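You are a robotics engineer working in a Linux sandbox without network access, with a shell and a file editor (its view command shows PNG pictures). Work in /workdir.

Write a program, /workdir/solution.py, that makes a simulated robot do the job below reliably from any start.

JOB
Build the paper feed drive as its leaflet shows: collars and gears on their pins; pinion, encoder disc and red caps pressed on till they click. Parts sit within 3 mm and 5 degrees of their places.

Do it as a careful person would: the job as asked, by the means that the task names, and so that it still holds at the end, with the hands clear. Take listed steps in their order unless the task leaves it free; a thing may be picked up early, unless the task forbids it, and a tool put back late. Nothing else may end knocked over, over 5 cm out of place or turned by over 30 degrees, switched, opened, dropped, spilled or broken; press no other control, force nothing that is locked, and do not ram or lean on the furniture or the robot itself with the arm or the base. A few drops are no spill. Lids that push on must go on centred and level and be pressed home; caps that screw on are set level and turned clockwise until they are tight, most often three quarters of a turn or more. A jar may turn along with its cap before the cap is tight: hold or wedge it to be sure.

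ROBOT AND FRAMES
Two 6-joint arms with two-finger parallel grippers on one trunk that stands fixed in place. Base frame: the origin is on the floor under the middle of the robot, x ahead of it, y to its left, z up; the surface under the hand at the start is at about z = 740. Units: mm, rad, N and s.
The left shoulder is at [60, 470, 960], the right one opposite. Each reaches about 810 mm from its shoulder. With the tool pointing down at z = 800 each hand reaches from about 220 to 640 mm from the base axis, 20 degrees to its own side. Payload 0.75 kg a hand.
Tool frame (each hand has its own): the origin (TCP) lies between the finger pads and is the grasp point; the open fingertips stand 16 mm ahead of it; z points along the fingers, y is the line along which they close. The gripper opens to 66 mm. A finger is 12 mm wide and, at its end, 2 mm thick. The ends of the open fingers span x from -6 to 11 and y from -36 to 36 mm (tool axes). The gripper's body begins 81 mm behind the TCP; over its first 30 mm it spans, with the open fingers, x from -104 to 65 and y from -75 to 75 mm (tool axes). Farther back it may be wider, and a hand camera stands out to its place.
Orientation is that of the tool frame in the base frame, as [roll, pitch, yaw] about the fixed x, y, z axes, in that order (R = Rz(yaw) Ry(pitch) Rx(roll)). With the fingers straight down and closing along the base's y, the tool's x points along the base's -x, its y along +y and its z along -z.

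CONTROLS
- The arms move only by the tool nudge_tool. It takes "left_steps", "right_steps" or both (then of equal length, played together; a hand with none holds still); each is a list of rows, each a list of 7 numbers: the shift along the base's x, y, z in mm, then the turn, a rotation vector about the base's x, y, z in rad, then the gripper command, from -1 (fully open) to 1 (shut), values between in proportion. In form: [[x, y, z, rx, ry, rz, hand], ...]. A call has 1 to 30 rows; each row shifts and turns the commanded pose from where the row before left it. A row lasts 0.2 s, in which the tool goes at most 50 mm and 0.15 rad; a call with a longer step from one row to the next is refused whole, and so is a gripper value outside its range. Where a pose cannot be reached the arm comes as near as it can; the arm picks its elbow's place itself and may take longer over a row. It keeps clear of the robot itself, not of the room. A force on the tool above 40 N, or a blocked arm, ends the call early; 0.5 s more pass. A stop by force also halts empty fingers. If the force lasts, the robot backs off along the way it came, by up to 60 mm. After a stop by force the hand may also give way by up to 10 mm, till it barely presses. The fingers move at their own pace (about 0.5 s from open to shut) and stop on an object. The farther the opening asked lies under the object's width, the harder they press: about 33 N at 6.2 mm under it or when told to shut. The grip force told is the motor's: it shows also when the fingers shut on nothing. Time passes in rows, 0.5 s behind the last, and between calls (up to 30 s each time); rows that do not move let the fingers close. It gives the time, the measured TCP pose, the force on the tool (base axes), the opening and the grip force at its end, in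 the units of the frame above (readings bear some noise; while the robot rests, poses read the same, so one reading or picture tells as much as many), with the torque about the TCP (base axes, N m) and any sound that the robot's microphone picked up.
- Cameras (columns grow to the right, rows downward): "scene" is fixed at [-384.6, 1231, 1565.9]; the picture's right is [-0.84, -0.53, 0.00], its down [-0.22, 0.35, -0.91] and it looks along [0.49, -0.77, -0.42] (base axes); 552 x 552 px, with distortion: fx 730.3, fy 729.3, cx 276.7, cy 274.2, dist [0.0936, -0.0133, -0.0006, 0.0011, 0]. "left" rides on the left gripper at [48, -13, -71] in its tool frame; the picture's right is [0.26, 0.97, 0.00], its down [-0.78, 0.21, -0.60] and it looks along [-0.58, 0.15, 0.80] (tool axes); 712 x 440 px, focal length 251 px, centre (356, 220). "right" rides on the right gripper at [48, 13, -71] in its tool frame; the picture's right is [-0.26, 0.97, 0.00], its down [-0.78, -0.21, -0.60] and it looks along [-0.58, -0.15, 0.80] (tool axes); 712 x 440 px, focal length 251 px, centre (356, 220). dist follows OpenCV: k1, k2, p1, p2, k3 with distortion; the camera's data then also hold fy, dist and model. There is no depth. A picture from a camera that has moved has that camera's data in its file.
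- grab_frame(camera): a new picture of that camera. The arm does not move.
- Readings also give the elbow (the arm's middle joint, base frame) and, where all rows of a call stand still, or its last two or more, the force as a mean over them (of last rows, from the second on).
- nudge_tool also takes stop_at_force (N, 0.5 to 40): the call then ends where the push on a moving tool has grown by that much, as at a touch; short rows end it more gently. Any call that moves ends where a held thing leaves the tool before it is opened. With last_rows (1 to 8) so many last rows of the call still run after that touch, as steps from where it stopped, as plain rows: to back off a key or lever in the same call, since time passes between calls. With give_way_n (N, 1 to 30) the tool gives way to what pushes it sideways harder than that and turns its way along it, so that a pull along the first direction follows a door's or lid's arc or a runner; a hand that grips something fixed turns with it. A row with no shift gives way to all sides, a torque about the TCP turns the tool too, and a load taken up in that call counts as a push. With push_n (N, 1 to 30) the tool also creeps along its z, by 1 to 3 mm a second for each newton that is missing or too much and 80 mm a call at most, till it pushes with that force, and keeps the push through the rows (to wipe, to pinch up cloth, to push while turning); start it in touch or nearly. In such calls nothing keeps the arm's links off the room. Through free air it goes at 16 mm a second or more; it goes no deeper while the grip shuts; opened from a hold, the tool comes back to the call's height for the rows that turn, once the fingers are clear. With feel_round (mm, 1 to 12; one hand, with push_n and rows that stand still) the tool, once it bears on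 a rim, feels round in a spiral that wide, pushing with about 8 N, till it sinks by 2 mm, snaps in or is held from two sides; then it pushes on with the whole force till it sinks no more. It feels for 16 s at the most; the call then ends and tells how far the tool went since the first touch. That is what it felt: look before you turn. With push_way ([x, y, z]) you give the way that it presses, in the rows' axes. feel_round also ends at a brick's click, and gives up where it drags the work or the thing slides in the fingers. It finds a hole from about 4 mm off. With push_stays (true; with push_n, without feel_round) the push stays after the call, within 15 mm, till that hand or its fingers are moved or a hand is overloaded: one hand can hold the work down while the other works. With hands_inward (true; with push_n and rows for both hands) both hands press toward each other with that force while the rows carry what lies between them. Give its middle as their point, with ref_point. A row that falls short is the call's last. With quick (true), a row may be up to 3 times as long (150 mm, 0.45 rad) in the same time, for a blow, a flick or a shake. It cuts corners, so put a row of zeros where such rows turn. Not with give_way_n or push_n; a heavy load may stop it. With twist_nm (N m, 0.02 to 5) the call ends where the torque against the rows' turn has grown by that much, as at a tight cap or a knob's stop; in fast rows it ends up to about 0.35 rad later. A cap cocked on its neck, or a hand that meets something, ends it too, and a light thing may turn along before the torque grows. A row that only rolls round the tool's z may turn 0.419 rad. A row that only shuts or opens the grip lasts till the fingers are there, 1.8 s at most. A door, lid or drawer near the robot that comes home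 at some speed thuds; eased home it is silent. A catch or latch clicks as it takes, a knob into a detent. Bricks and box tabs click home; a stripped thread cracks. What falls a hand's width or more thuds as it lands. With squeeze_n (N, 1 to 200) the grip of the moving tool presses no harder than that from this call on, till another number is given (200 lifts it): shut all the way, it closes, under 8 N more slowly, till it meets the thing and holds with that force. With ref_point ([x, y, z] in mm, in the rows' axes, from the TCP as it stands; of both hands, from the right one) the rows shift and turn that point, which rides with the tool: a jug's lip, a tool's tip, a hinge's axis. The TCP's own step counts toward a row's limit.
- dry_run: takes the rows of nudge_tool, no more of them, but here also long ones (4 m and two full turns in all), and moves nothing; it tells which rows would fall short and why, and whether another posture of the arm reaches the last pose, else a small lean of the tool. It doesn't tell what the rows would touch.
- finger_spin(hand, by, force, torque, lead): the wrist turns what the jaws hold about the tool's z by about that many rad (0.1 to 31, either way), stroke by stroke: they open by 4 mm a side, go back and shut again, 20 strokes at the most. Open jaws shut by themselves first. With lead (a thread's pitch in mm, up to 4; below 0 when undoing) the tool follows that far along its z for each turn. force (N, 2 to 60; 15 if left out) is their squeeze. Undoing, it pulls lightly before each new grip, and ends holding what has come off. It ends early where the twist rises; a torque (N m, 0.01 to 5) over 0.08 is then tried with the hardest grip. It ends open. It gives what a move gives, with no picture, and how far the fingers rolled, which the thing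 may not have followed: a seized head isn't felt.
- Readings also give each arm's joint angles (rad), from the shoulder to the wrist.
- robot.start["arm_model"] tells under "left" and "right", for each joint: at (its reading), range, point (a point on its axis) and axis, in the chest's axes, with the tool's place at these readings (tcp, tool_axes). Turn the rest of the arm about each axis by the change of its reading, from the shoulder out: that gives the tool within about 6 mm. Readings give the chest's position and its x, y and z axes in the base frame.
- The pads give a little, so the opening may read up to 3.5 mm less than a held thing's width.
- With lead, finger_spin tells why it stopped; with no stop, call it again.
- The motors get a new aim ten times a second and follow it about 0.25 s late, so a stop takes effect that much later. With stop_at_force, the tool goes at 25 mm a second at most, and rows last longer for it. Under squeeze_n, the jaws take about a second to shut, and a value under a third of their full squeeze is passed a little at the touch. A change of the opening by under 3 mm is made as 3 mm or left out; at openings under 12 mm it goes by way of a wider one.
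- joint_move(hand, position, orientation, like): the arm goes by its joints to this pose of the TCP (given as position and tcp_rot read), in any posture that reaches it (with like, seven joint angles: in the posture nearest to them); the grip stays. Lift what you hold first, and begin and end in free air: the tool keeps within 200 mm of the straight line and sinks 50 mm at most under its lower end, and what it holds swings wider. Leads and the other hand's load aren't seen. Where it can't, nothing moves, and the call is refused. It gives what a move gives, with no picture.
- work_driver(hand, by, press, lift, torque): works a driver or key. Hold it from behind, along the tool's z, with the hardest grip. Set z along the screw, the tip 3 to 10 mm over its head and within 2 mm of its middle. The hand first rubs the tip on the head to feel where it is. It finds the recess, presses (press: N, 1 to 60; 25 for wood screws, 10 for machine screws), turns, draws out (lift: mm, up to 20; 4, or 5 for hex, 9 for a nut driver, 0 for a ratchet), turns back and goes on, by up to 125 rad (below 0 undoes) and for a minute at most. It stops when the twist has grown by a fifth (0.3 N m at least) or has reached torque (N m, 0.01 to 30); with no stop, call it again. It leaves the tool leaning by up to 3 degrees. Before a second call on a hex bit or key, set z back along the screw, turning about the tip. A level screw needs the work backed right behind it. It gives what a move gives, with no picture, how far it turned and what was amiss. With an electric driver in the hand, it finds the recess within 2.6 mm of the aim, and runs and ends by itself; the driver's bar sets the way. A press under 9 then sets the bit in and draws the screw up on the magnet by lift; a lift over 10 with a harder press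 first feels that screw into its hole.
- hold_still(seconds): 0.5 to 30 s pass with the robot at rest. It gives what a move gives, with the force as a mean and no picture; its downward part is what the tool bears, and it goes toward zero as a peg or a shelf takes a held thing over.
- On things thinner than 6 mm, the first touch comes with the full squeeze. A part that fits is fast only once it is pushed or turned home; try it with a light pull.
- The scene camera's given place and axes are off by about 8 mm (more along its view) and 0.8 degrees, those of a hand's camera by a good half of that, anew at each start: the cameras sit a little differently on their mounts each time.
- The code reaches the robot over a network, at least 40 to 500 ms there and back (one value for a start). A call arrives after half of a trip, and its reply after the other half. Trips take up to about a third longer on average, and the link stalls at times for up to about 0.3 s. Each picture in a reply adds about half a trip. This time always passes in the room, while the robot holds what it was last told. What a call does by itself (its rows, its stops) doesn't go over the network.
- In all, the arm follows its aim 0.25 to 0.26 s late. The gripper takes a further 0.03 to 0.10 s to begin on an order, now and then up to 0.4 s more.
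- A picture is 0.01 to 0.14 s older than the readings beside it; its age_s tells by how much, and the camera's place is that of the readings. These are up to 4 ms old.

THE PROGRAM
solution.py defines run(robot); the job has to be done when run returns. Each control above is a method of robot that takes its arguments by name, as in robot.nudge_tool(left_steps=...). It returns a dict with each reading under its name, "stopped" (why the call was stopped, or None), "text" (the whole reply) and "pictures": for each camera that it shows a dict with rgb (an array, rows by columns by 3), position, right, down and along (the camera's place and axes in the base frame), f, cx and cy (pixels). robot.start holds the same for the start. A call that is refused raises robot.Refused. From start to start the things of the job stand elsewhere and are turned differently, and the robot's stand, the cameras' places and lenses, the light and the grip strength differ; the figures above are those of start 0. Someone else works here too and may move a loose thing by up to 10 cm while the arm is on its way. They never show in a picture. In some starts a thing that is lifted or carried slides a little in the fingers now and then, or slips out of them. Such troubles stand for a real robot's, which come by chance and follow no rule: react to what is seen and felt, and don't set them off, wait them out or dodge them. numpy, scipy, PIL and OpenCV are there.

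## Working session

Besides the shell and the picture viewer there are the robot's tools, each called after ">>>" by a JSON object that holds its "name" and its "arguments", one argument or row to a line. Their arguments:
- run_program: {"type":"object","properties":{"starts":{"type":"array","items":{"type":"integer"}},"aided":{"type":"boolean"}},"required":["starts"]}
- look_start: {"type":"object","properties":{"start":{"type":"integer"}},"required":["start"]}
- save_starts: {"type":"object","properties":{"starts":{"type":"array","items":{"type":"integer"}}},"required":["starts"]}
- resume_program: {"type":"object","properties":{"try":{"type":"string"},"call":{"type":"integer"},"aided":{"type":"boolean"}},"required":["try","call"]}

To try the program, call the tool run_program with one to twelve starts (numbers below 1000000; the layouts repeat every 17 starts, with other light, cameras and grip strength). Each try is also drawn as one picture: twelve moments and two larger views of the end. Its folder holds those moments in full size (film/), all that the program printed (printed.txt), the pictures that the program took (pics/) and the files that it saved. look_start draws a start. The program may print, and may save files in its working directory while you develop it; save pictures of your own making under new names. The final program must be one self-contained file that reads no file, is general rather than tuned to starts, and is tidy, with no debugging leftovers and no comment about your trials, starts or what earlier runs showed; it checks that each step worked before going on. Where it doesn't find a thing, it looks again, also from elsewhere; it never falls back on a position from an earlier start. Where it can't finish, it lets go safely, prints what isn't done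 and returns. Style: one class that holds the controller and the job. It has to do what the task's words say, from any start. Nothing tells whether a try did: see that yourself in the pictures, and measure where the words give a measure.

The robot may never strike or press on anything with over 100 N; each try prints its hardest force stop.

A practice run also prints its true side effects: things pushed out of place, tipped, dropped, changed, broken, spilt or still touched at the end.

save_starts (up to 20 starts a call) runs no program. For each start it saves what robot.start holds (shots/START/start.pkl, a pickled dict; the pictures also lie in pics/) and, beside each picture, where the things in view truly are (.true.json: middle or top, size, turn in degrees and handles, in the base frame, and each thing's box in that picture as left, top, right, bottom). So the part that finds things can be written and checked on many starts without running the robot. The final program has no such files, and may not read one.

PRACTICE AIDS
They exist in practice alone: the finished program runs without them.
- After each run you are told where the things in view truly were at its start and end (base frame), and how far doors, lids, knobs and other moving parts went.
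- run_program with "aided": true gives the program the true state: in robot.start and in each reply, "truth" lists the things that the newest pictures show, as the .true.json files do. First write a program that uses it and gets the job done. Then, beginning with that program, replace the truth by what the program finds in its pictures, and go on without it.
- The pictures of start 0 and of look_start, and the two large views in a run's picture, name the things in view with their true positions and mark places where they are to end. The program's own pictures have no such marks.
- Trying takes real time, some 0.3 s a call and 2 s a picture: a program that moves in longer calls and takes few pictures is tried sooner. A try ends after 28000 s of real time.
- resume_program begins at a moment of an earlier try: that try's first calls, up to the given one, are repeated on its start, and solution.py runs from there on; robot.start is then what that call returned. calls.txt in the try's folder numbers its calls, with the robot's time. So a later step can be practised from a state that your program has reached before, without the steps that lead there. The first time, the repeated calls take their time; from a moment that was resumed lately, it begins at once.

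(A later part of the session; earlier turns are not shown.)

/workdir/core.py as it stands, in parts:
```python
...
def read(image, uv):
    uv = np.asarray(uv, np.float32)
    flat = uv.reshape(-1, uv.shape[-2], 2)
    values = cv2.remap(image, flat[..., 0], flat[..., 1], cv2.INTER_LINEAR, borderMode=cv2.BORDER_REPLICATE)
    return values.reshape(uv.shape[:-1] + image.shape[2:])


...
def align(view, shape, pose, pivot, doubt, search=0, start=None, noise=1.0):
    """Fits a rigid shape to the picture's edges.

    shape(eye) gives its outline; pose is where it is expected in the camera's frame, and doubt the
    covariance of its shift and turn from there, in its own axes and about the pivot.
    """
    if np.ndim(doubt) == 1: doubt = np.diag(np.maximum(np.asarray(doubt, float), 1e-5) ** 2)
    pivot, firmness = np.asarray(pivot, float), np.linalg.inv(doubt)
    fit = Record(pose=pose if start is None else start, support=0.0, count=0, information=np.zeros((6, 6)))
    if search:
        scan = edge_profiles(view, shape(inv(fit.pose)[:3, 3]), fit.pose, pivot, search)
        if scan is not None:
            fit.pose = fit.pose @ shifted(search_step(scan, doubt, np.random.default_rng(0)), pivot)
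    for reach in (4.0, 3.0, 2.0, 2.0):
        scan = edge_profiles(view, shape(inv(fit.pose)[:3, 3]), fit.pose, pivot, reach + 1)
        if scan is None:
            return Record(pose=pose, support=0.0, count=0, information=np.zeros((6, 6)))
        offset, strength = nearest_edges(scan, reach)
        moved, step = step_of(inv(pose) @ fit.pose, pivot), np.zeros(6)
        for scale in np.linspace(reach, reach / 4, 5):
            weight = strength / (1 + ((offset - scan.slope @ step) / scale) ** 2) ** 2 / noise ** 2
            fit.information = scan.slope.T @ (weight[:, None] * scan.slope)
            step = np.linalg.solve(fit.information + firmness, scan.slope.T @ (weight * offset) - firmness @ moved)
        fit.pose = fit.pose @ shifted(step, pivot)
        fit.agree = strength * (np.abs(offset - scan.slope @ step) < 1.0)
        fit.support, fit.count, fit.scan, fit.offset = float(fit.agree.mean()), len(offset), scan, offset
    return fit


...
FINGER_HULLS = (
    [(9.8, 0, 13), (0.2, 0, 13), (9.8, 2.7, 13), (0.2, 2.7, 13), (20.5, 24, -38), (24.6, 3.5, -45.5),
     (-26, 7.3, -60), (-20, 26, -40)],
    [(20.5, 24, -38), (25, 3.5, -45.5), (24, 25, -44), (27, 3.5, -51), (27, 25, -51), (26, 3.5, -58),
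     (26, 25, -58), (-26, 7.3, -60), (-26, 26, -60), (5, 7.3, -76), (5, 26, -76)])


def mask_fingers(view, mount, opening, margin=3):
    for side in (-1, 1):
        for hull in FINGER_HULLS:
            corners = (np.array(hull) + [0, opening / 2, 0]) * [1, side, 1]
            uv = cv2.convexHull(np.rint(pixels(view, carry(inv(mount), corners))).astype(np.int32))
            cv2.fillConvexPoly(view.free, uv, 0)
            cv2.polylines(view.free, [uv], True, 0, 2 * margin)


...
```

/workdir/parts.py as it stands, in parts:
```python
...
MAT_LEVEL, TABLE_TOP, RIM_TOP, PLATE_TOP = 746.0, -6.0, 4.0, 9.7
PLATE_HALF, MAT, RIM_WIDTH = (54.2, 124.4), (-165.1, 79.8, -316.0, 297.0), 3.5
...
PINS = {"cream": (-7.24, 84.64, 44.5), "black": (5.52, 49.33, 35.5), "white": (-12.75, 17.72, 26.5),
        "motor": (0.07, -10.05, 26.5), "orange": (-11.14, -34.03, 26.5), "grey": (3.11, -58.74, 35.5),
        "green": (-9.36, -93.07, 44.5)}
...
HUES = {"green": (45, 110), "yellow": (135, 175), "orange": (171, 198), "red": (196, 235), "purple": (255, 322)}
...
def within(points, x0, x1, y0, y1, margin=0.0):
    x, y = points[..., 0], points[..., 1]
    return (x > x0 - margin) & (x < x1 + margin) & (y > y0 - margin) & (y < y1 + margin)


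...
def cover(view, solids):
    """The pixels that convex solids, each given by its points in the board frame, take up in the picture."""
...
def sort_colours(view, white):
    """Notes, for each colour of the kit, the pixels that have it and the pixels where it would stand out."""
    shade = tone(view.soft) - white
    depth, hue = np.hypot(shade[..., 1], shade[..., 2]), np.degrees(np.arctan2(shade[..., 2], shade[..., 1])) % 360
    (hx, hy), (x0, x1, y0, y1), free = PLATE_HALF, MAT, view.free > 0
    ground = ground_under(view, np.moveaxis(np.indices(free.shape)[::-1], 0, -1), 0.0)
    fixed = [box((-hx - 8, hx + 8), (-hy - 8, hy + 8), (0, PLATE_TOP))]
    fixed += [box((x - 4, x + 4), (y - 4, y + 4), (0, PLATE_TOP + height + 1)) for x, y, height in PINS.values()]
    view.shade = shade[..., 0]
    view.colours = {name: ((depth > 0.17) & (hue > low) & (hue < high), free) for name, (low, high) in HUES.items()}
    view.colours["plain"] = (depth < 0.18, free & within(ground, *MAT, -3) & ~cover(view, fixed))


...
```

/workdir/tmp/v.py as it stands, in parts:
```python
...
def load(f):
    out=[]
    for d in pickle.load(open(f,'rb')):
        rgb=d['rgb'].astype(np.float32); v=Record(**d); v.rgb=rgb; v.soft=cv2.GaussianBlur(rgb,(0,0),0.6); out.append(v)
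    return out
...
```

View /workdir/runs/017_start1/film.png

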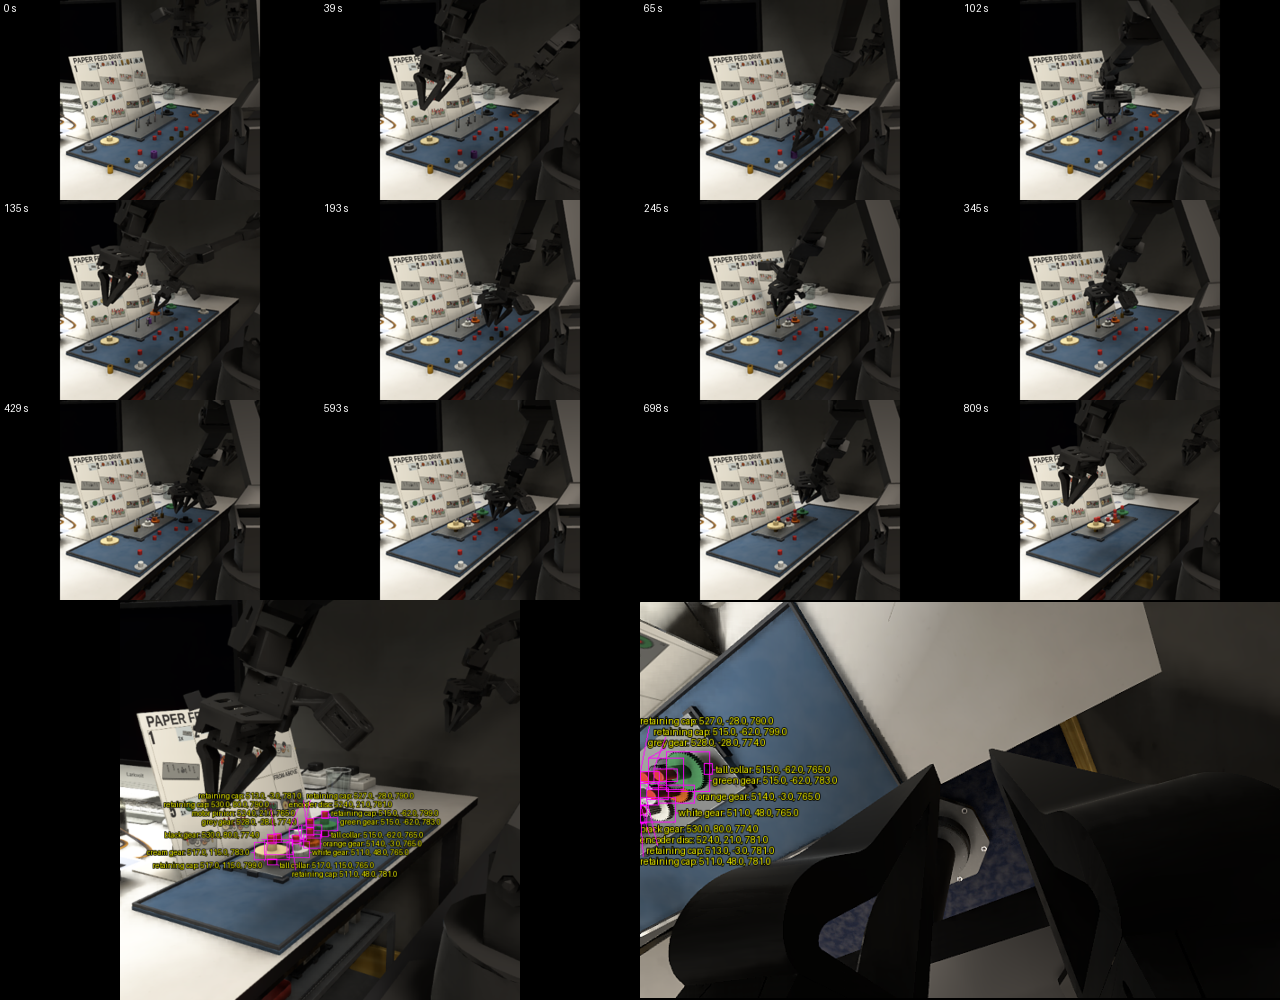

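```bash
cd /workdir && sed -n 30,75p runs/017_start1/calls.txt | cut -c1-220; grep -c . runs/017_start1/calls.txt; grep -h "PRESSED" runs/017_start*/out.txt
```

```text
30 65.4 s nudge_tool
31 65.5 s grab_frame
32 67.6 s nudge_tool
33 69.2 s nudge_tool
34 70.6 s nudge_tool
35 71.7 s nudge_tool
36 71.8 s grab_frame
37 78.7 s nudge_tool
38 83.9 s nudge_tool
39 84.0 s grab_frame
40 85.9 s nudge_tool
41 87.3 s nudge_tool
42 89.2 s nudge_tool
43 91.4 s nudge_tool
44 93.5 s nudge_tool
45 95.1 s nudge_tool
46 96.7 s nudge_tool
47 98.6 s nudge_tool
48 99.9 s nudge_tool
49 101.7 s nudge_tool
50 104.9 s nudge_tool
51 105.0 s grab_frame
52 112.0 s nudge_tool
53 116.5 s nudge_tool
54 120.5 s nudge_tool
55 120.6 s grab_frame
56 122.7 s nudge_tool
57 122.8 s grab_frame
58 124.9 s nudge_tool
59 126.3 s nudge_tool
60 127.3 s nudge_tool
61 127.5 s grab_frame
62 132.8 s nudge_tool
63 132.9 s grab_frame
64 134.7 s nudge_tool
65 136.5 s nudge_tool
66 138.6 s nudge_tool
67 139.6 s nudge_tool
68 141.4 s nudge_tool
69 144.6 s nudge_tool
70 144.7 s grab_frame
71 148.8 s nudge_tool
72 148.9 s grab_frame
73 151.2 s nudge_tool
74 151.3 s grab_frame
75 153.3 s nudge_tool
446
  PRESSED True [-4.06  6.07 -5.08]
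  PRESSED True [-1.05  0.43 -1.32]
  PRESSED True [-0.26  0.46 -1.21]
  PRESSED True [-1.    0.02 -2.37]
  PRESSED True [-0.06  0.23 -1.95]
  PRESSED True [-0.53  0.63 -1.64]
  PRESSED True [-0.77 -0.4  -2.72]
  PRESSED True [-1.02  0.04 -0.24]
  PRESSED True [-0.86  1.78  0.14]
  PRESSED True [-0.04  0.8  -0.53]
  PRESSED True [-0.14 -0.03 -1.72]
  PRESSED True [-1.06 -0.16 -2.58]
  PRESSED True [-1.25 -0.   -1.89]
  PRESSED True [-0.68  0.85 -3.43]
  PRESSED True [-0.71  0.49 -3.32]
  PRESSED True [-0.62  0.89 -0.23]
  PRESSED False [-3.54  4.6  -0.74]
  PRESSED True [-0.97 -0.15 -2.89]
  PRESSED True [ 0.05  0.3  -1.27]
  PRESSED True [-1.16  0.14 -1.5 ]
  PRESSED True [-1.48  1.31 -2.83]
  PRESSED True [-2.62  0.37 -2.5 ]
  PRESSED True [-0.4   0.26 -2.26]
  PRESSED True [-2.41  2.07 -0.12]
```

```bash
cd /workdir && python3 - <<'E'
import re,glob
from parts import PINS,PLATE_TOP
for f in sorted(glob.glob('runs/017_start*/out.txt')):
    print(f); L=open(f).read().split('\n'); kind=None;st=0;row=''
    for l in L:
        if l.startswith('PLAN'): 
            if row: print(row)
            kind=re.search(r't=\d+ (.*?) \[',l).group(1); row=''; st=0
        if l.startswith('  thread '): pin=l.split()[1]; st=1; row=f'{kind[:9]:9} {pin:6}'
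        elif l.startswith('  threaded'): row+=' OK'
        elif st and 'moved' in l and 'load [' in l:
            v=[float(x) for x in re.findall(r'-?\d+\.?\d*',l.split('load')[1])]; x,y,h=PINS[pin]
            row+=f' ({v[0]-x:.1f},{v[1]-y:.1f},{v[2]-PLATE_TOP-h-1.5:.1f})'
        elif 'SEATED' in l: row+=' S '+' '.join(l.split()[-3:])
        elif 'TROUBLE' in l: row+=' '+l
    print(row)
E
```

```text
runs/017_start0/out.txt
motor pin motor  (-0.1,0.6,-5.9) OK (0.2,-0.4,-24.7) S 0.1 0.54 62
orange ge orange (-0.5,-0.2,-5.2) OK (0.5,0.8,-26.3) S -1.2 0.6 110
white gea white  (0.2,-0.4,-5.1) OK (0.6,0.4,-24.2) S -1.0 0.38 121
short col black  (0.4,-0.9,-2.6) OK (7.5,-0.8,-12.8) (8.3,-0.7,-14.0) (8.5,-0.6,-14.3) S None 0.25 88
 TROUBLE the short collar is no longer where it was
short col grey   (0.0,0.1,-3.7) OK (-0.1,-0.1,-34.4) S -0.5 0.78 87
tall coll green  (-0.2,-0.4,-5.9) OK (0.3,0.6,-44.2) S 0.2 0.82 83
tall coll cream  (-0.3,-0.6,-5.6) OK (0.4,-0.9,-44.1) S 0.6 0.77 82
grey gear grey   (-0.1,-0.6,-3.3) OK (5.1,-5.4,-6.0) (4.5,-5.2,-8.2) (4.4,-5.2,-8.3) S -1.2 0.48 121
black gea black  (-0.2,0.2,-5.0) OK (-0.6,-0.2,-26.0) S -2.3 0.52 128
green gea green  (-0.7,0.2,-5.6) OK (-0.2,0.3,-27.3) S -0.1 0.49 144
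cream gea cream  (-0.8,-0.1,-6.7) OK (-0.7,-0.3,-28.1) S -0.4 0.49 154
retaining orange (1.0,0.5,-1.8) (-0.2,0.8,-2.4) (0.2,-0.4,-3.0) OK (0.1,-0.8,-7.5) S 0.0 0.85 49
retaining white  (0.2,0.7,-6.6) OK (0.4,0.1,-7.6) S 0.0 0.93 49
retaining black  (0.9,1.0,-3.2) OK (-0.4,-0.2,-9.4) S 0.6 0.95 48
retaining grey   (0.0,0.1,-4.5) OK (0.5,0.2,-7.9) S 0.3 0.96 49
retaining green  (0.0,-0.2,-4.8) OK (0.1,0.2,-9.0) S 0.3 0.98 49
retaining cream  (-0.4,0.7,-4.6) OK (-0.5,0.1,-8.2) S 0.2 0.93 48
encoder d motor  (0.6,-1.1,3.0) (-0.2,-1.0,-1.7) (0.9,-0.0,-1.7) (-0.4,-0.3,-4.9) OK (0.6,-1.0,-8.8) S 0.9 0.65 112
runs/017_start1/out.txt
motor pin motor  (-0.3,0.3,-5.8) OK (0.3,0.1,-26.3) S 0.3 0.63 62
orange ge orange (-0.0,-0.1,-5.2) OK (0.3,0.2,-26.0) S -2.1 0.55 109
white gea white  (1.0,0.4,-0.4) (-0.5,-0.8,-4.2) OK (0.0,-0.2,-24.5) S -2.9 0.4 122
short col black  (0.2,-0.5,-1.7) (-0.8,0.3,-4.6) OK (0.6,-0.1,-29.5) (-0.0,0.3,-34.2) S 0.1 0.76 87
short col grey   (-0.3,-0.2,-4.9) OK (0.2,0.1,-34.3) S 0.4 0.84 86
tall coll green  (-0.3,0.4,-5.3) OK (-0.1,-0.4,-44.8) S -0.3 0.83 83
tall coll cream  (1.8,0.3,-1.2) (-0.7,0.1,-4.6) OK (0.4,-0.0,-45.4) S 1.1 0.79 84
grey gear grey   (-0.3,0.5,-4.4) OK (0.6,0.2,-24.6) S 0.1 0.44 122
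 TROUBLE the black gear is no longer where it was
black gea black  (1.1,0.2,-1.2) (-0.6,0.8,-5.8) OK (-0.3,0.7,-28.3) S -1.3 0.61 127
green gea green  (-0.9,0.4,-5.6) OK (-0.4,0.4,-26.0) S -0.3 0.5 146
 TROUBLE the cream gear is no longer where it was
cream gea cream  (-1.2,0.1,-7.2) OK (0.0,-0.1,-28.1) S 0.2 0.58 138
retaining orange (0.1,1.1,-6.0) OK (0.7,0.0,-7.7) S -0.3 0.94 49
retaining white  (-0.2,0.4,-6.1) OK (-0.3,0.1,-9.0) S 0.2 0.96 49
retaining black  (-0.9,0.8,-4.0) OK (-0.5,0.1,-8.4) S -0.0 0.9 48
retaining grey   (0.0,-0.6,-2.7) OK (1.1,-2.1,-3.6) S -0.3 0.98 48
retaining green  (-0.5,0.9,-5.8) OK (0.8,-0.5,-4.4) S -0.1 0.99 49
retaining cream  (-1.1,-0.5,-4.7) OK (0.8,-0.8,-5.3) S 0.1 0.96 49
encoder d motor  (-0.2,0.7,-6.6) OK (0.4,-0.1,-8.1) S 0.3 0.54 113
runs/017_start2/out.txt
motor pin motor  (-0.3,0.3,-5.1) OK (0.3,-0.1,-24.1) S 1.1 0.63 62
orange ge orange (0.3,0.2,-5.3) OK (0.1,-0.6,-26.3) S -1.5 0.58 110
white gea white  (1.8,1.2,0.3) (0.4,-0.4,-1.1) (-0.6,-0.6,-4.2) OK (0.1,-0.2,-22.4) (0.4,0.4,-23.2) (0.6,0.7,-26.6) S -1.7 0.38 122
short col black  (0.2,-0.3,-7.0) OK (-0.5,-0.0,-34.0) S 0.9 0.8 87
short col grey   (-0.8,-0.0,-6.4) OK (0.0,0.8,-33.5) S 0.4 0.82 87
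tall coll green  (0.2,0.8,-3.4) OK (-0.5,0.2,-45.5) S -0.9 0.84 83
tall coll cream  (-0.8,-0.1,-2.8) OK (-0.3,-1.4,-45.2) S 0.5 0.8 83
grey gear grey   (-0.3,1.2,-5.1) OK (-0.0,1.0,-28.1) S -1.2 0.5 122
black gea black  (-0.4,-0.5,-2.2) (-0.7,-0.6,-2.9) OK (-0.5,-0.6,-27.5) S -1.2 0.55 127
green gea green  (-0.7,0.4,-4.3) OK (-0.0,0.4,-25.4) S -0.4 0.51 145
cream gea cream  (-1.3,0.0,-6.4) OK (-0.6,-0.0,-27.7) S 0.3 0.5 153
retaining orange (-0.3,-0.9,-5.2) OK (-0.5,-0.6,-9.0) S -0.2 0.87 49
retaining white  (-0.6,0.9,-6.1) OK (0.7,-0.2,-7.6) S 0.1 0.93 49
retaining black  (-0.8,-0.0,-3.5) OK (-0.1,-0.2,-8.3) S 0.5 0.96 48
retaining grey   (-0.4,0.5,-6.7) OK (-0.4,0.1,-6.6) S -0.0 0.96 49
retaining green  (0.7,1.4,-3.1) OK (1.3,2.0,-3.2) S 0.1 0.98 48
retaining cream  (0.0,-0.1,-5.2) OK (0.7,-0.3,-7.5) S 0.5 0.96 49
encoder d motor  (-0.2,0.6,-4.9) OK (0.7,0.0,-7.1) S 0.5 0.63 111
runs/017_start7/out.txt
 TROUBLE the motor pinion is no longer where it was
```

```bash
cd /workdir && for s in 0 1 7; do echo == $s; grep -n -B9 -A14 "TROUBLE" runs/017_start$s/out.txt | grep -E "PLAN|GONE|new|TROUBLE" | cut -c1-170; done; cat tmp/gone.py; cat tmp/det.py; python3 - <<'E'
import pickle,numpy as np
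TR=pickle.load(open('/workdir/tmp/truth.pkl','rb'))
print(type(TR),len(TR)); print(TR[14])
E
```

```text
== 0
143-    new short collar [28.81 52.6  14.19] up True 0.89 0.61
145-PLAN t=232 short collar [  3.11 -58.74   9.7 ] ('right', np.float64(1.55), array([28.81, 52.6 , 14.19]), np.float64(0.63), array([ 0.86,  1.14,  0.76, -0.33,  0.66, -
149-    GONE short collar [28.81 52.6  14.19]
150:TROUBLE the short collar is no longer where it was
152-PLAN t=245 short collar [  3.11 -58.74   9.7 ] ('left', np.float64(0.61), array([-118.96,  272.18,    4.49]), np.float64(0.47), array([ 0.8 ,  0.51,  2.07, -0.9 ,  0.
158-    GONE retaining cap [-76.29  62.29   5.99]
== 1
273-PLAN t=419 black gear [ 5.52 49.33 18.7 ] ('left', np.float64(0.21), array([-96.74, -63.71,   9.  ]), np.float64(0.47), array([ 1.03,  0.93,  1.16, -0.41,  0.69, -2.3
277-    GONE black gear [-96.74 -63.71   9.  ]
278-    new black gear [ -94.59 -124.83    9.01] up True 0.8 0.38
279:TROUBLE the black gear is no longer where it was
281-PLAN t=432 black gear [ 5.52 49.33 18.7 ] ('left', np.float64(0.13), array([ -94.59, -124.83,    9.01]), np.float64(0.56), array([ 1.07,  1.07,  0.91, -0.36,  0.67, -
334-PLAN t=505 cream gear [-7.24 84.64 27.7 ] ('left', np.float64(0.17), array([ 25.06, 180.99,   8.99]), np.float64(0.47), array([ 0.61,  0.74,  1.54, -0.6 ,  0.57, -1.9
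340:TROUBLE the cream gear is no longer where it was
346-    new cream gear [ 25.6  180.5    8.99] up True 0.75 0
347-PLAN t=525 cream gear [-7.24 84.64 27.7 ] ('left', np.float64(0.02), array([ 25.6 , 180.5 ,   8.99]), np.float64(0.47), array([ 0.61,  0.75,  1.54, -0.6 ,  0.57, -1.9
== 7
88-    new cream gear [ 25.2  179.17   9.02] up False 0.84 0
89-PLAN t=105 motor pinion [  0.07 -10.05   9.7 ] ('left', np.float64(0.48), array([-140.38,  194.71,    8.98]), np.float64(0.33), array([ 0.85,  0.45,  2.13, -0.22,  0.8
92-    new short collar [ 58.37 325.44  -1.48] up False 0.73 0.69
93:TROUBLE the motor pinion is no longer where it was
import sys,re; sys.path.insert(0,'/workdir/tmp')
from v import *
from main import *
ims=[]
for d in sys.argv[1:]:
    D=loadpk(d); n=0
    for l in open(d+'/out.txt'):
        m=re.search(r'look#(\d+)',l)
        if m: n=int(m.group(1))
        if l.startswith('PLAN'): plan=l
        if 'GONE' in l or 'no longer' in l:
            if 'GONE' in l: c=np.array(l.split('[')[1].split(']')[0].split(),float)
            else: c=np.array(plan.split('array([')[1].split(']')[0].split(','),float)
            v=mk(D[n]); m=mat_tone(v); sort_colours(v,v.white if m is None else m-[0,.36,0]); im=canvas(v,3)
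            k,P,_=min(v.loose,key=lambda p:np.linalg.norm(p[1][:2,3]-c[:2])); p=Record(kind=k,pose=P)
            f=fit_part(v,k,P); print(d,n,l.strip()[:60],{a:round(float(b),2) for a,b in vars(match(v,p)).items()},round(f.score,2),round(f.fit.support,2),pixels(v,carry(v.pose,c)),carry(v.pose,c)[2].round())
            dots(im,pixels(v,carry(v.pose,points_of(p))),(0,255,255),3,0.6); ims.append(crop(im,pixels(v,carry(v.pose,c)).clip(0,[711,439]),55,3))
grid(ims,4,'tmp/a.png')
import sys; sys.path.insert(0,'/workdir/tmp')
from v import *
from parts import *
import time
rows=[]; t0=time.time(); n=0
for f in sorted(glob.glob('runs/016_start*/views.pkl')):
    st=int(f.split('start')[1].split('/')[0]); V=load(f)
    for i,v in enumerate(V):
        if i and np.array_equal(v.rgb,V[i-1].rgb): continue
        m=mat_tone(v)
        if m is not None: white=m-[0,0.36,0]
        sort_colours(v,white); n+=1
        T=[(k,p,tl) for k,p,tl in truth_parts(v,st)]
        for p in new_parts(v,v.free<0):
            c=middle_of(p); d=[np.linalg.norm(c[:2]-t[1][:2]) for t in T]; j=int(np.argmin(d)) if T else None
            tk=T[j][0] if T and d[j]<12 else None
            alt=p.rival
            rows.append(dict(st=st,i=i,kind=p.kind,up=upright(p),c=c,tk=tk,tl=T[j][2] if tk else None,d=(c[:2]-T[j][1][:2]) if tk else None,score=p.score,sure=p.sure,sup=p.fit.support,alt=alt,**vars(p.match),pose=p.pose))
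print((time.time()-t0)/n,'s per view')
pickle.dump(rows,open('tmp/det.pkl','wb'))
<class 'dict'> 17
(array([575.,  80., 746.]), [{'name': 'white gear', 'centre': [609.0, -200.0, 755.0], 'size': [43.0, 43.0, 18.0], 'yaw': 91.0, 'tilt': 0, 'foot_top_z': [746.0, 764.0]}, {'name': 'black gear', 'centre': [603.0, -113.0, 755.0], 'size': [51.0, 51.0, 18.0], 'yaw': 76.0, 'tilt': 0, 'foot_top_z': [746.0, 764.0]}, {'name': 'short collar', 'centre': [476.0, 255.0, 750.0], 'size': [14.0, 13.0, 9.0], 'yaw': 149.0, 'tilt': 0, 'foot_top_z': [746.0, 755.0], 'box': [382, 200, 391, 210]}, {'name': 'cream gear', 'centre': [525.0, 310.0, 755.0], 'size': [55.0, 55.0, 18.0], 'yaw': 96.0, 'tilt': 0, 'foot_top_z': [746.0, 764.0], 'box': [391, 218, 423, 244]}, {'name': 'tall collar', 'centre': [551.0, 256.0, 755.0], 'size': [14.0, 13.0, 18.0], 'yaw': -108.0, 'tilt': 0, 'foot_top_z': [746.0, 764.0], 'box': [372, 233, 380, 245]}, {'name': 'orange gear', 'centre': [538.0, -157.0, 755.0], 'size': [35.0, 35.0, 18.0], 'yaw': -170.0, 'tilt': 0, 'foot_top_z': [746.0, 764.0]}, {'name': 'grey gear', 'centre': [612.0, 335.0, 755.0], 'size': [39.0, 39.0, 18.0], 'yaw': -90.0, 'tilt': 0, 'foot_top_z': [746.0, 764.0], 'box': [394, 258, 414, 276]}, {'name': 'short collar', 'centre': [478.0, 104.0, 750.0], 'size': [14.0, 13.0, 9.0], 'yaw': 49.0, 'tilt': 0, 'foot_top_z': [746.0, 755.0], 'box': [295, 183, 304, 193]}, {'name': 'green gear', 'centre': [442.0, -172.0, 755.0], 'size': [47.0, 47.0, 18.0], 'yaw': -48.0, 'tilt': 0, 'foot_top_z': [746.0, 764.0], 'box': [93, 108, 134, 144]}, {'name': 'tall collar', 'centre': [429.0, 132.0, 755.0], 'size': [14.0, 13.0, 18.0], 'yaw': 174.0, 'tilt': 0, 'foot_top_z': [746.0, 764.0], 'box': [315, 159, 325, 172]}, {'name': 'motor pinion', 'centre': [646.0, 397.0, 747.0], 'size':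 [15.0, 15.0, 18.0], 'yaw': -40.0, 'tilt': 90, 'foot_top_z': [737.0, 758.0], 'box': [420, 275, 431, 287]}, {'name': 'encoder disc', 'centre': [431.0, 255.0, 753.0], 'size': [32.0, 30.0, 14.0], 'yaw': -40.0, 'tilt': 0, 'foot_top_z': [746.0, 760.0], 'box': [385, 172, 404, 190]}, {'name': 'retaining cap', 'centre': [475.0, 209.0, 752.0], 'size': [13.0, 13.0, 12.0], 'yaw': 19.0, 'tilt': 0, 'foot_top_z': [746.0, 758.0], 'box': [357, 194, 365, 204]}, {'name': 'retaining cap', 'centre': [430.0, 15.0, 752.0], 'size': [13.0, 13.0, 12.0], 'yaw': -9.0, 'tilt': 0, 'foot_top_z': [746.0, 758.0]}, {'name': 'retaining cap', 'centre': [444.0, 336.0, 752.0], 'size': [13.0, 13.0, 12.0], 'yaw': 78.0, 'tilt': 0, 'foot_top_z': [746.0, 758.0]}, {'name': 'retaining cap', 'centre': [434.0, -33.0, 752.0], 'size': [13.0, 13.0, 12.0], 'yaw': -37.0, 'tilt': 0, 'foot_top_z': [746.0, 758.0], 'box': [205, 138, 218, 149]}])
```

```bash
cd /workdir && sed -n 143,170p runs/017_start0/out.txt | cut -c1-190; sed -n 84,100p runs/017_start7/out.txt | cut -c1-190; python3 tmp/gone.py runs/017_start0 runs/017_start1 runs/017_start7; cat tmp/det2.py; python3 - <<'E'
import pickle,numpy as np
TR=pickle.load(open('/workdir/tmp/truth.pkl','rb'))
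for L,(o,T) in TR.items():
    print(L,o[:2],[(t['name'],(np.array(t['centre'][:2])-o[:2]).tolist(),t['foot_top_z'][0],t['tilt']) for t in T if t['foot_top_z'][0]!=746 or t['tilt']])
E
```

```text
    new short collar [28.81 52.6  14.19] up True 0.89 0.61
    SEATED short collar None 0.25 88
PLAN t=232 short collar [  3.11 -58.74   9.7 ] ('right', np.float64(1.55), array([28.81, 52.6 , 14.19]), np.float64(0.63), array([ 0.86,  1.14,  0.76, -0.33,  0.66, -2.58]), None)
      miss l 19 [-0.77 -0.11  0.17] [ 0.63 -2.84  2.27]
      miss r 21 [0.67 0.5  0.51] [ 3.48 -1.43 -2.34]
   look#32 r 294 0.57 [0.43 1.34 0.98] [ 0.15 -0.08  0.07]
    GONE short collar [28.81 52.6  14.19]
TROUBLE the short collar is no longer where it was
      moved [0.27 0.85 2.14] F [ 8.3 10.4 -0.9] load 
PLAN t=245 short collar [  3.11 -58.74   9.7 ] ('left', np.float64(0.61), array([-118.96,  272.18,    4.49]), np.float64(0.47), array([ 0.8 ,  0.51,  2.07, -0.9 ,  0.55, -1.13]), array([-113
      miss r 21 [-1.05 -0.83  1.44] [ 0.7  -1.48  1.23]
      miss l 14 [ 1.25  0.22 -0.54] [-5.09 -0.62 -1.7 ]
   look#33 l 41 0.77 [ 0.58  0.2  -0.64] [ 0.13 -0.01 -0.01]
      miss l 5 [ 0.11  0.38 -0.3 ] [ 1.87 -3.72 -0.34]
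   look#34 l 26 0.41 [-0.2   0.34 -0.01] [0.02 0.03 0.05]
    GONE retaining cap [-76.29  62.29   5.99]
      miss l 4 [ 0.19  0.41 -0.34] [ 0.85  0.19 -0.56]
      moved [-0.25 -0.09 -0.45] F [-0.1  0.2 -1.5] load 
   look#35 l 19 0.36 [ 0.02 -0.16  0.01] [-0.02 -0.01 -0.  ]
    held 12.6 0.86 [ 1.49 -0.77  0.06] [-0.  0.]  free 0.99 [ 1.55 -0.69  2.52] [0.01 0.7 ] at [ 3.29 -0.13 13.44]
      miss l 21 [ 1.04  0.23 -0.08] [-3.61  0.9   7.75]
   look#36 l 44 0.59 [ 0.02 -1.23  0.34] [-0.23 -0.04 -0.09]
    held 12.6 0.59 [0.17 0.09 0.04] [-0.  0.]  free 0.96 [0.06 0.03 2.12] [-0.02  0.36] at [ 3.46 -0.22 13.49]
    new retaining cap [-75.54  60.51   5.97] up True 0.98 0.71
      miss l 5 [ 1.02 -0.43 -0.13] [-3.75  2.16  1.88]
      moved [ 0.59 -1.01  0.6 ] F [ 4.8 -9.  -1.1] load [-112.52  -41.08   -1.38]
      moved [-0.32  0.72 -3.97] F [  7.2 -14.5  -4.2] load 
      miss l 5 [-0.05  0.35  1.92] [-2.5  -0.66  3.43]
      miss l 41 [ -95.72  281.02 -109.98] [ 142.9  -264.07 1432.07]
   look#28 l 573 0.64 [-0.27 -0.49  0.42] [-0.13  0.01 -0.13]
      miss l 32 [-178.29  357.29 -122.2 ] [ -93.38 -370.04 1183.53]
   look#29 l 569 0.58 [ 1.18  0.25 -2.48] [ 0.15 -0.02  0.17]
    new cream gear [ 25.2  179.17   9.02] up False 0.84 0
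PLAN t=105 motor pinion [  0.07 -10.05   9.7 ] ('left', np.float64(0.48), array([-140.38,  194.71,    8.98]), np.float64(0.33), array([ 0.85,  0.45,  2.13, -0.22,  0.85, -0.48]), None)
      miss l 46 [-187.85  252.89  -94.95] [ 355.75    6.12 2085.88]
   look#30 l 379 0.58 [-0.61 -0.04  1.23] [-0.23  0.13  0.11]
    new short collar [ 58.37 325.44  -1.48] up False 0.73 0.69
TROUBLE the motor pinion is no longer where it was
   | EVENT None ['the right forearm leant on something, up to 4 N']
      moved [ 42.12 -79.15  13.54] F [-10.   14.3  -5.1] load 
      miss l 27 [-183.04  401.11 -135.68] [ -91.02 -101.13  844.79]
   look#31 l 571 0.68 [-0.01  0.17  0.37] [ 0.07 -0.03 -0.13]
      miss l 31 [-256.29  411.9  -175.72] [-107.15  241.81  565.03]
   look#32 l 559 0.69 [ 0.01 -0.09  0.35] [-0.06  0.03 -0.03]
      miss l 36 [-252.91  402.08  -88.51] [ 223.2  -324.37 1724.22]
runs/017_start0 32 GONE short collar [28.81 52.6  14.19] {'seen': 1.0, 'fill': 0.03, 'spill': 0.0, 'off_shade': 0.0} 0.25 0.46 [366.73 188.64] 128.0
runs/017_start0 32 TROUBLE the short collar is no longer where it was {'seen': 1.0, 'fill': 0.03, 'spill': 0.0, 'off_shade': 0.0} 0.25 0.46 [366.73 188.64] 128.0
runs/017_start0 34 GONE retaining cap [-76.29  62.29   5.99] {'seen': 0.88, 'fill': 0.13, 'spill': 0.0, 'off_shade': 0.0} 0.24 0.34 [674.27 345.24] 144.0
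runs/017_start0 99 GONE retaining cap [  16.04 -201.34    6.  ] {'seen': 0.8, 'fill': 0.0, 'spill': 0.0, 'off_shade': 0.0} 0.01 0.02 [603.94  10.86] 135.0
runs/017_start1 4 GONE retaining cap [-86.15  93.5    5.99] {'seen': 0.67, 'fill': 0.07, 'spill': 0.0, 'off_shade': 0.0} 0.25 0.43 [  7.57 321.4 ] 263.0
runs/017_start1 57 GONE retaining cap [-77.31  46.14   5.99] {'seen': 0.67, 'fill': 0.05, 'spill': 0.04, 'off_shade': 0.0} 0.11 0.23 [ 34.63 359.45] 161.0
runs/017_start1 61 GONE black gear [-96.74 -63.71   9.  ] {'seen': 0.93, 'fill': 0.0, 'spill': 0.0, 'off_shade': 0.24} -0.09 0.05 [340.01 170.03] 128.0
runs/017_start1 61 TROUBLE the black gear is no longer where it was {'seen': 0.93, 'fill': 0.0, 'spill': 0.0, 'off_shade': 0.24} -0.09 0.05 [340.01 170.03] 128.0
runs/017_start1 74 TROUBLE the cream gear is no longer where it was {'seen': 0.83, 'fill': 0.46, 'spill': 0.0, 'off_shade': 0.0} 0.51 0.56 [341.14 172.01] 102.0
runs/017_start1 93 GONE retaining cap [-144.02 -151.09    6.  ] {'seen': 0.75, 'fill': 0.23, 'spill': 0.0, 'off_shade': 0.0} 0.3 0.32 [697.2  315.16] 137.0
runs/017_start7 12 GONE retaining cap [-152.13   81.25    5.98] {'seen': 0.99, 'fill': 0.0, 'spill': 0.0, 'off_shade': 0.0} 0.09 0.18 [325.75 309.07] 296.0
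runs/017_start7 17 GONE motor pinion [-141.34  199.01    8.99] {'seen': 1.0, 'fill': 0.13, 'spill': 0.02, 'off_shade': 0.0} 0.17 0.38 [230.78 408.52] 337.0
runs/017_start7 30 TROUBLE the motor pinion is no longer where it was {'seen': 0.0, 'fill': 0.0, 'spill': 0.0, 'off_shade': 0.0} 0.0 0.0 [164.46 301.39] 319.0
import pickle,numpy as np
np.set_printoptions(precision=2,suppress=True,linewidth=170)
R=pickle.load(open('tmp/det.pkl','rb'))
for k in sorted({r['kind'] for r in R}):
    G=[r for r in R if r['kind']==k and r['tk']==k and r['up']==(r['tl']==0) and r['seen']>0.8]
    print(f'{k:14s}',len(G),sum(r['sure'] for r in G),'score',np.percentile([r['score'] for r in G],[0,5,50]),'sup',np.percentile([r['sup'] for r in G],[0,5,50]),'fill',np.percentile([r['fill'] for r in G],[0,5,50]),'err',np.percentile([np.linalg.norm(r['d']) for r in G],[50,95,100]),'margin',np.percentile([r['score']-r['alt'] for r in G],[0,5,50]))
for r in R:
    if not(r['tk']==r['kind'] and r['up']==(r['tl']==0)) and not (r['tk'] is None and r['kind']=='retaining cap' and r['up']) and (r['sure'] or (r['tk'] or '')[-4:]!=r['kind'][-4:]): print(r['st'],r['i'],r['kind'],r['up'],r['c'],r['tk'],r['sure'],*[f'{k} {r[k]:.2f}' for k in ('score','alt','sup','seen','fill','spill')])

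from collections import Counter
for st in sorted({r['st'] for r in R}):
    L=[]
    for r in R:
        if r['st']==st and r['sure'] and r['i'] in (0,2,3,4,9,11,12,13) and not any(np.linalg.norm(r['c']-q['c'])<8 for q in L): L.append(r)
    print(st,len(L),Counter(r['kind'] for r in L if r['kind'][-4:] in ('llar',' cap')))
0 [525. -20.] [('tall collar', [40.0, 310.0], 740.0, 0)]
1 [525.  30.] [('tall collar', [-91.0, 315.0], 740.0, 0)]
2 [575.  30.] []
3 [575.  80.] []
4 [575. -20.] []
5 [475. -20.] [('short collar', [26.0, 314.0], 740.0, 0), ('retaining cap', [-36.0, 307.0], 740.0, 0)]
6 [475.  30.] [('short collar', [95.0, 309.0], 740.0, 0)]
7 [425.  80.] [('tall collar', [55.0, 313.0], 740.0, 0), ('tall collar', [-67.0, 313.0], 740.0, 0)]
8 [525.  30.] [('retaining cap', [96.0, 227.0], 740.0, 0)]
9 [575.  80.] [('short collar', [-133.0, 307.0], 740.0, 0), ('short collar', [93.0, 263.0], 740.0, 0)]
10 [475.  30.] [('tall collar', [94.0, 269.0], 740.0, 0)]
11 [575. -20.] [('tall collar', [-107.0, 364.0], 740.0, 0)]
12 [575.  80.] [('tall collar', [-73.0, 311.0], 740.0, 0), ('retaining cap', [25.0, 315.0], 740.0, 0)]
13 [425.  30.] [('tall collar', [92.0, 227.0], 740.0, 0), ('retaining cap', [-146.0, 307.0], 740.0, 0)]
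14 [575.  80.] [('motor pinion', [71.0, 317.0], 737.0, 90)]
15 [425.  30.] []
16 [425. 130.] [('tall collar', [-64.0, 312.0], 740.0, 0)]
```

View /workdir/tmp/a.png

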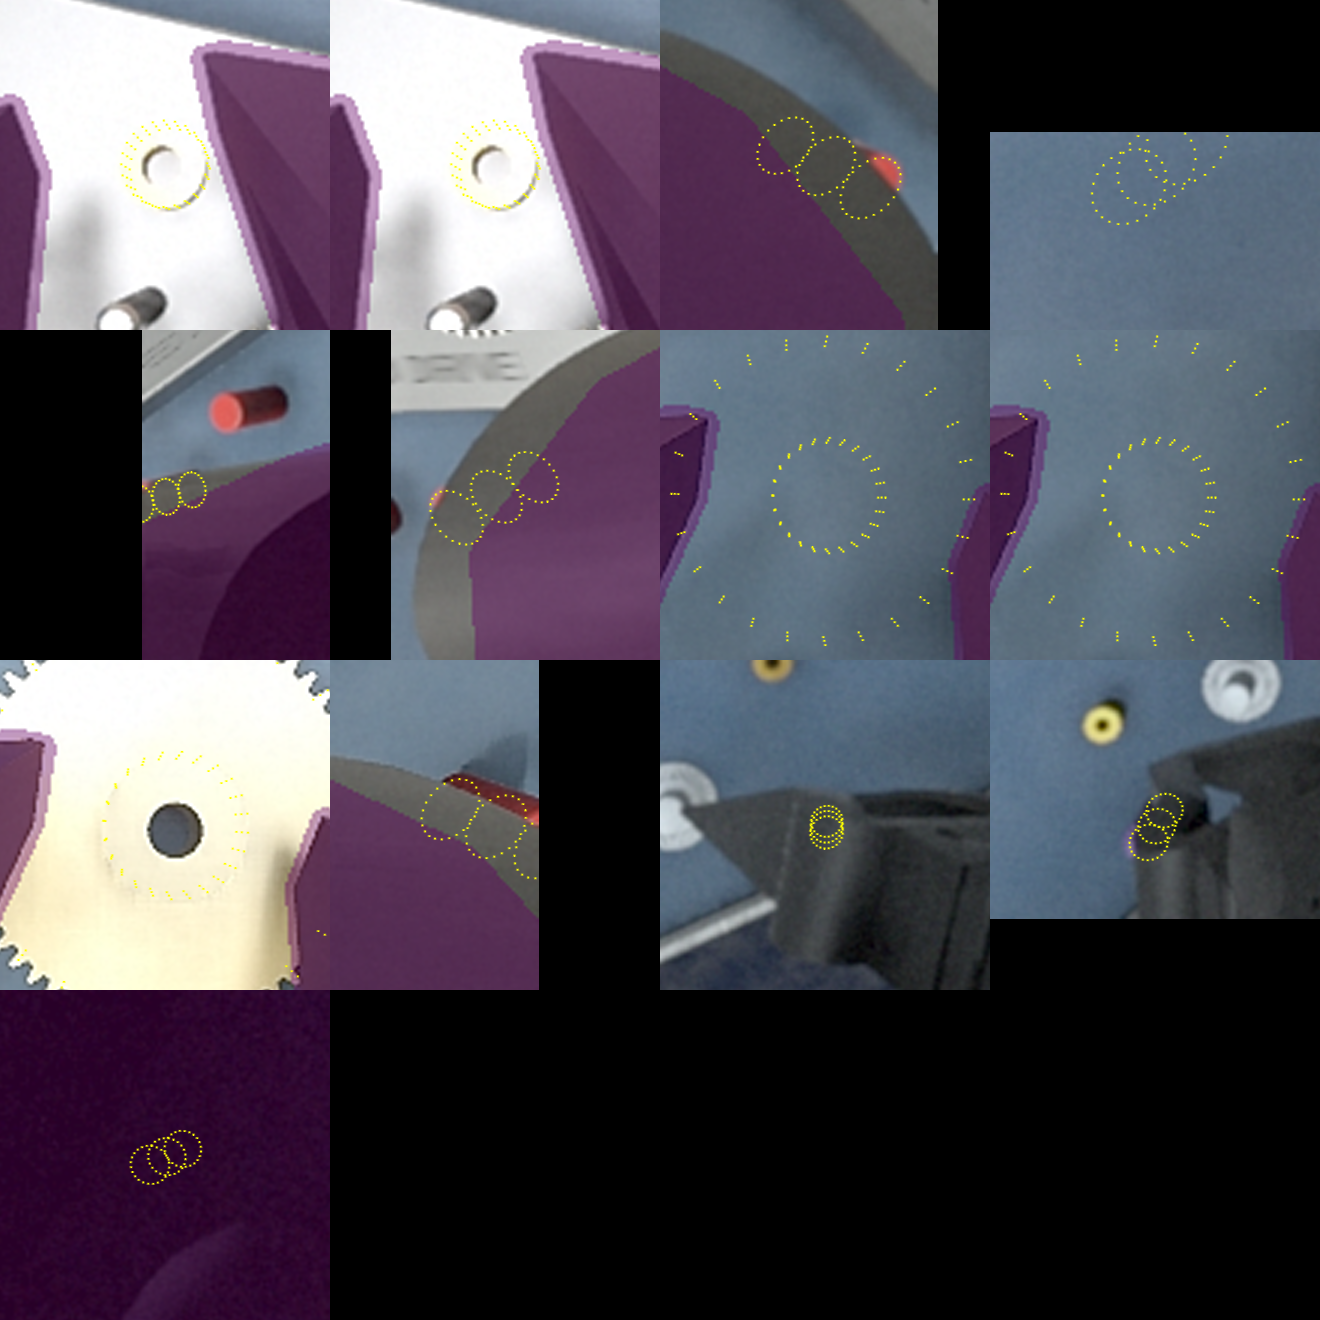

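```bash
cd /workdir && cp core.py old/core2.py && cp parts.py old/parts2.py && python3 - <<'E'
s=open('core.py').read()
s=s.replace('''def mask_fingers(view, mount, opening, margin=3):
    for side in (-1, 1):
        for hull in FINGER_HULLS:
''','''FINGER_ROOT = [(20.5, 24, -38), (25, 3.5, -45.5), (24, 25, -41), (27, 3.5, -51), (28, 26, -50), (26, 3.5, -58),
               (26, 29, -58), (-26, 7.3, -60), (-26, 30, -60), (5, 7.3, -76), (5, 36, -76), (19, 30, -44),
               (20, 36, -52), (15, 40, -60)]


def mask_fingers(view, mount, opening, margin=3):
    for side in (-1, 1):
        for hull in (FINGER_HULLS[0], FINGER_ROOT):
''').replace('''(5, 7.3, -76), (5, 26, -76)])


FINGER_ROOT''','''(5, 7.3, -76), (5, 26, -76)])
FINGER_ROOT''')
s=s.replace('''    if np.ndim(doubt) == 1: doubt = np.diag(np.maximum(np.asarray(doubt, float), 1e-5) ** 2)
''','''    if np.ndim(doubt) == 1:
        doubt = np.diag(np.square(doubt))
''')
open('core.py','w').write(s)
s=open('parts.py').read()
s=s.replace('''    view.colours = {name: ((depth > 0.17) & (hue > low) & (hue < high), free) for name, (low, high) in HUES.items()}
    view.colours["plain"] = (depth < 0.18, free & within(ground, *MAT, -3) & ~cover(view, fixed))
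''','''    on_mat = free & within(ground, *MAT, -3) & ~cover(view, fixed)
    view.colours = {name: ((depth > 0.17) & (hue > low) & (hue < high), free) for name, (low, high) in HUES.items()}
    glare = (view.soft[..., :2].min(axis=-1) > 243) & ~view.colours["yellow"][0]
    view.colours["yellow"] = (view.colours["yellow"][0] | glare, free & (on_mat | ~glare))
    view.colours["plain"] = (depth < 0.18, on_mat)
''')
open('parts.py','w').write(s)
E
python3 tmp/gone.py runs/017_start0 runs/017_start1 | cut -c1-190; python3 tmp/det.py && python3 tmp/det2.py
```

```text
runs/017_start0 32 GONE short collar [28.81 52.6  14.19] {'seen': 0.25, 'fill': 0.13, 'spill': 0.0, 'off_shade': 0.0} 0.3 0.46 [366.73 188.64] 128.0
runs/017_start0 32 TROUBLE the short collar is no longer where it was {'seen': 0.25, 'fill': 0.13, 'spill': 0.0, 'off_shade': 0.0} 0.3 0.46 [366.73 188.64] 128.0
runs/017_start0 34 GONE retaining cap [-76.29  62.29   5.99] {'seen': 0.36, 'fill': 0.32, 'spill': 0.0, 'off_shade': 0.0} 0.47 0.61 [674.27 345.24] 144.0
runs/017_start0 99 GONE retaining cap [  16.04 -201.34    6.  ] {'seen': 0.8, 'fill': 0.0, 'spill': 0.0, 'off_shade': 0.0} 0.01 0.02 [603.94  10.86] 135.0
runs/017_start1 4 GONE retaining cap [-86.15  93.5    5.99] {'seen': 0.16, 'fill': 0.28, 'spill': 0.0, 'off_shade': 0.0} 0.59 0.94 [  7.57 321.4 ] 263.0
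runs/017_start1 57 GONE retaining cap [-77.31  46.14   5.99] {'seen': 0.09, 'fill': 0.36, 'spill': 0.07, 'off_shade': 0.0} 0.41 0.59 [ 34.63 359.45] 161.0
runs/017_start1 61 GONE black gear [-96.74 -63.71   9.  ] {'seen': 0.93, 'fill': 0.0, 'spill': 0.0, 'off_shade': 0.24} -0.09 0.05 [340.01 170.03] 128.0
runs/017_start1 61 TROUBLE the black gear is no longer where it was {'seen': 0.93, 'fill': 0.0, 'spill': 0.0, 'off_shade': 0.24} -0.09 0.05 [340.01 170.03] 128.0
runs/017_start1 74 TROUBLE the cream gear is no longer where it was {'seen': 0.83, 'fill': 0.9, 'spill': 0.0, 'off_shade': 0.0} 0.73 0.56 [341.14 172.01] 102.0
runs/017_start1 93 GONE retaining cap [-144.02 -151.09    6.  ] {'seen': 0.3, 'fill': 0.58, 'spill': 0.0, 'off_shade': 0.0} 0.65 0.69 [697.2  315.16] 137.0
0.6295588937386003 s per view
black gear     64 50 score [0.67 0.71 0.78] sup [0.43 0.49 0.62] fill [0.76 0.8  0.91] err [1.04 2.   2.8 ] margin [0.05 0.1  0.37]
cream gear     53 48 score [0.75 0.77 0.81] sup [0.49 0.54 0.61] fill [0.83 0.87 0.95] err [0.89 2.23 2.64] margin [0.75 0.77 0.81]
encoder disc   63 60 score [0.85 0.89 0.93] sup [0.66 0.73 0.81] fill [0.91 0.94 0.99] err [0.82 2.44 3.  ] margin [0.28 0.39 0.45]
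green gear     47 39 score [0.74 0.76 0.8 ] sup [0.48 0.52 0.61] fill [0.85 0.91 0.94] err [0.79 2.1  3.23] margin [0.74 0.76 0.8 ]
grey gear      55 45 score [0.69 0.71 0.81] sup [0.38 0.42 0.63] fill [0.88 0.89 0.93] err [1.18 2.36 2.72] margin [0.05 0.07 0.23]
motor pinion   61 60 score [0.76 0.82 0.92] sup [0.58 0.71 0.88] fill [0.74 0.79 0.93] err [1.   2.25 3.48] margin [0.08 0.12 0.22]
orange gear    55 53 score [0.73 0.77 0.86] sup [0.5  0.6  0.74] fill [0.78 0.82 0.93] err [0.84 1.71 2.4 ] margin [0.73 0.77 0.86]
retaining cap  252 213 score [0.87 0.92 0.98] sup [0.74 0.88 0.97] fill [0.77 0.85 0.95] err [0.84 2.15 3.96] margin [0.02 0.05 0.14]
short collar   127 112 score [0.71 0.86 0.92] sup [0.75 0.83 0.96] fill [0.61 0.69 0.84] err [0.89 2.23 3.39] margin [0.01 0.04 0.18]
tall collar    96 48 score [0.8  0.86 0.91] sup [0.76 0.91 0.96] fill [0.68 0.7  0.81] err [1.01 2.3  3.09] margin [0.   0.   0.08]
white gear     62 54 score [0.7  0.75 0.83] sup [0.4  0.47 0.64] fill [0.91 0.95 0.98] err [0.92 2.13 2.36] margin [0.06 0.12 0.25]
35 7 motor pinion False [-150.72  202.29    7.7 ] motor pinion True score 0.78 alt 0.56 sup 0.76 seen 1.00 fill 0.89 spill 0.06
34 18 Counter({'retaining cap': 6, 'tall collar': 2, 'short collar': 2})
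35 16 Counter({'retaining cap': 6, 'short collar': 2})
37 17 Counter({'retaining cap': 6, 'short collar': 2, 'tall collar': 1})
39 17 Counter({'retaining cap': 6, 'short collar': 2, 'tall collar': 1})
40 17 Counter({'retaining cap': 6, 'short collar': 2, 'tall collar': 1})
41 18 Counter({'retaining cap': 6, 'short collar': 2, 'tall collar': 2})
42 18 Counter({'retaining cap': 6, 'short collar': 2, 'tall collar': 2})
43 17 Counter({'retaining cap': 6, 'tall collar': 2, 'short collar': 1})
45 17 Counter({'retaining cap': 6, 'short collar': 2, 'tall collar': 1})
47 16 Counter({'retaining cap': 6, 'short collar': 2, 'tall collar': 1})
48 18 Counter({'retaining cap': 6, 'short collar': 2, 'tall collar': 2})
50 17 Counter({'retaining cap': 6, 'short collar': 2, 'tall collar': 1})
```

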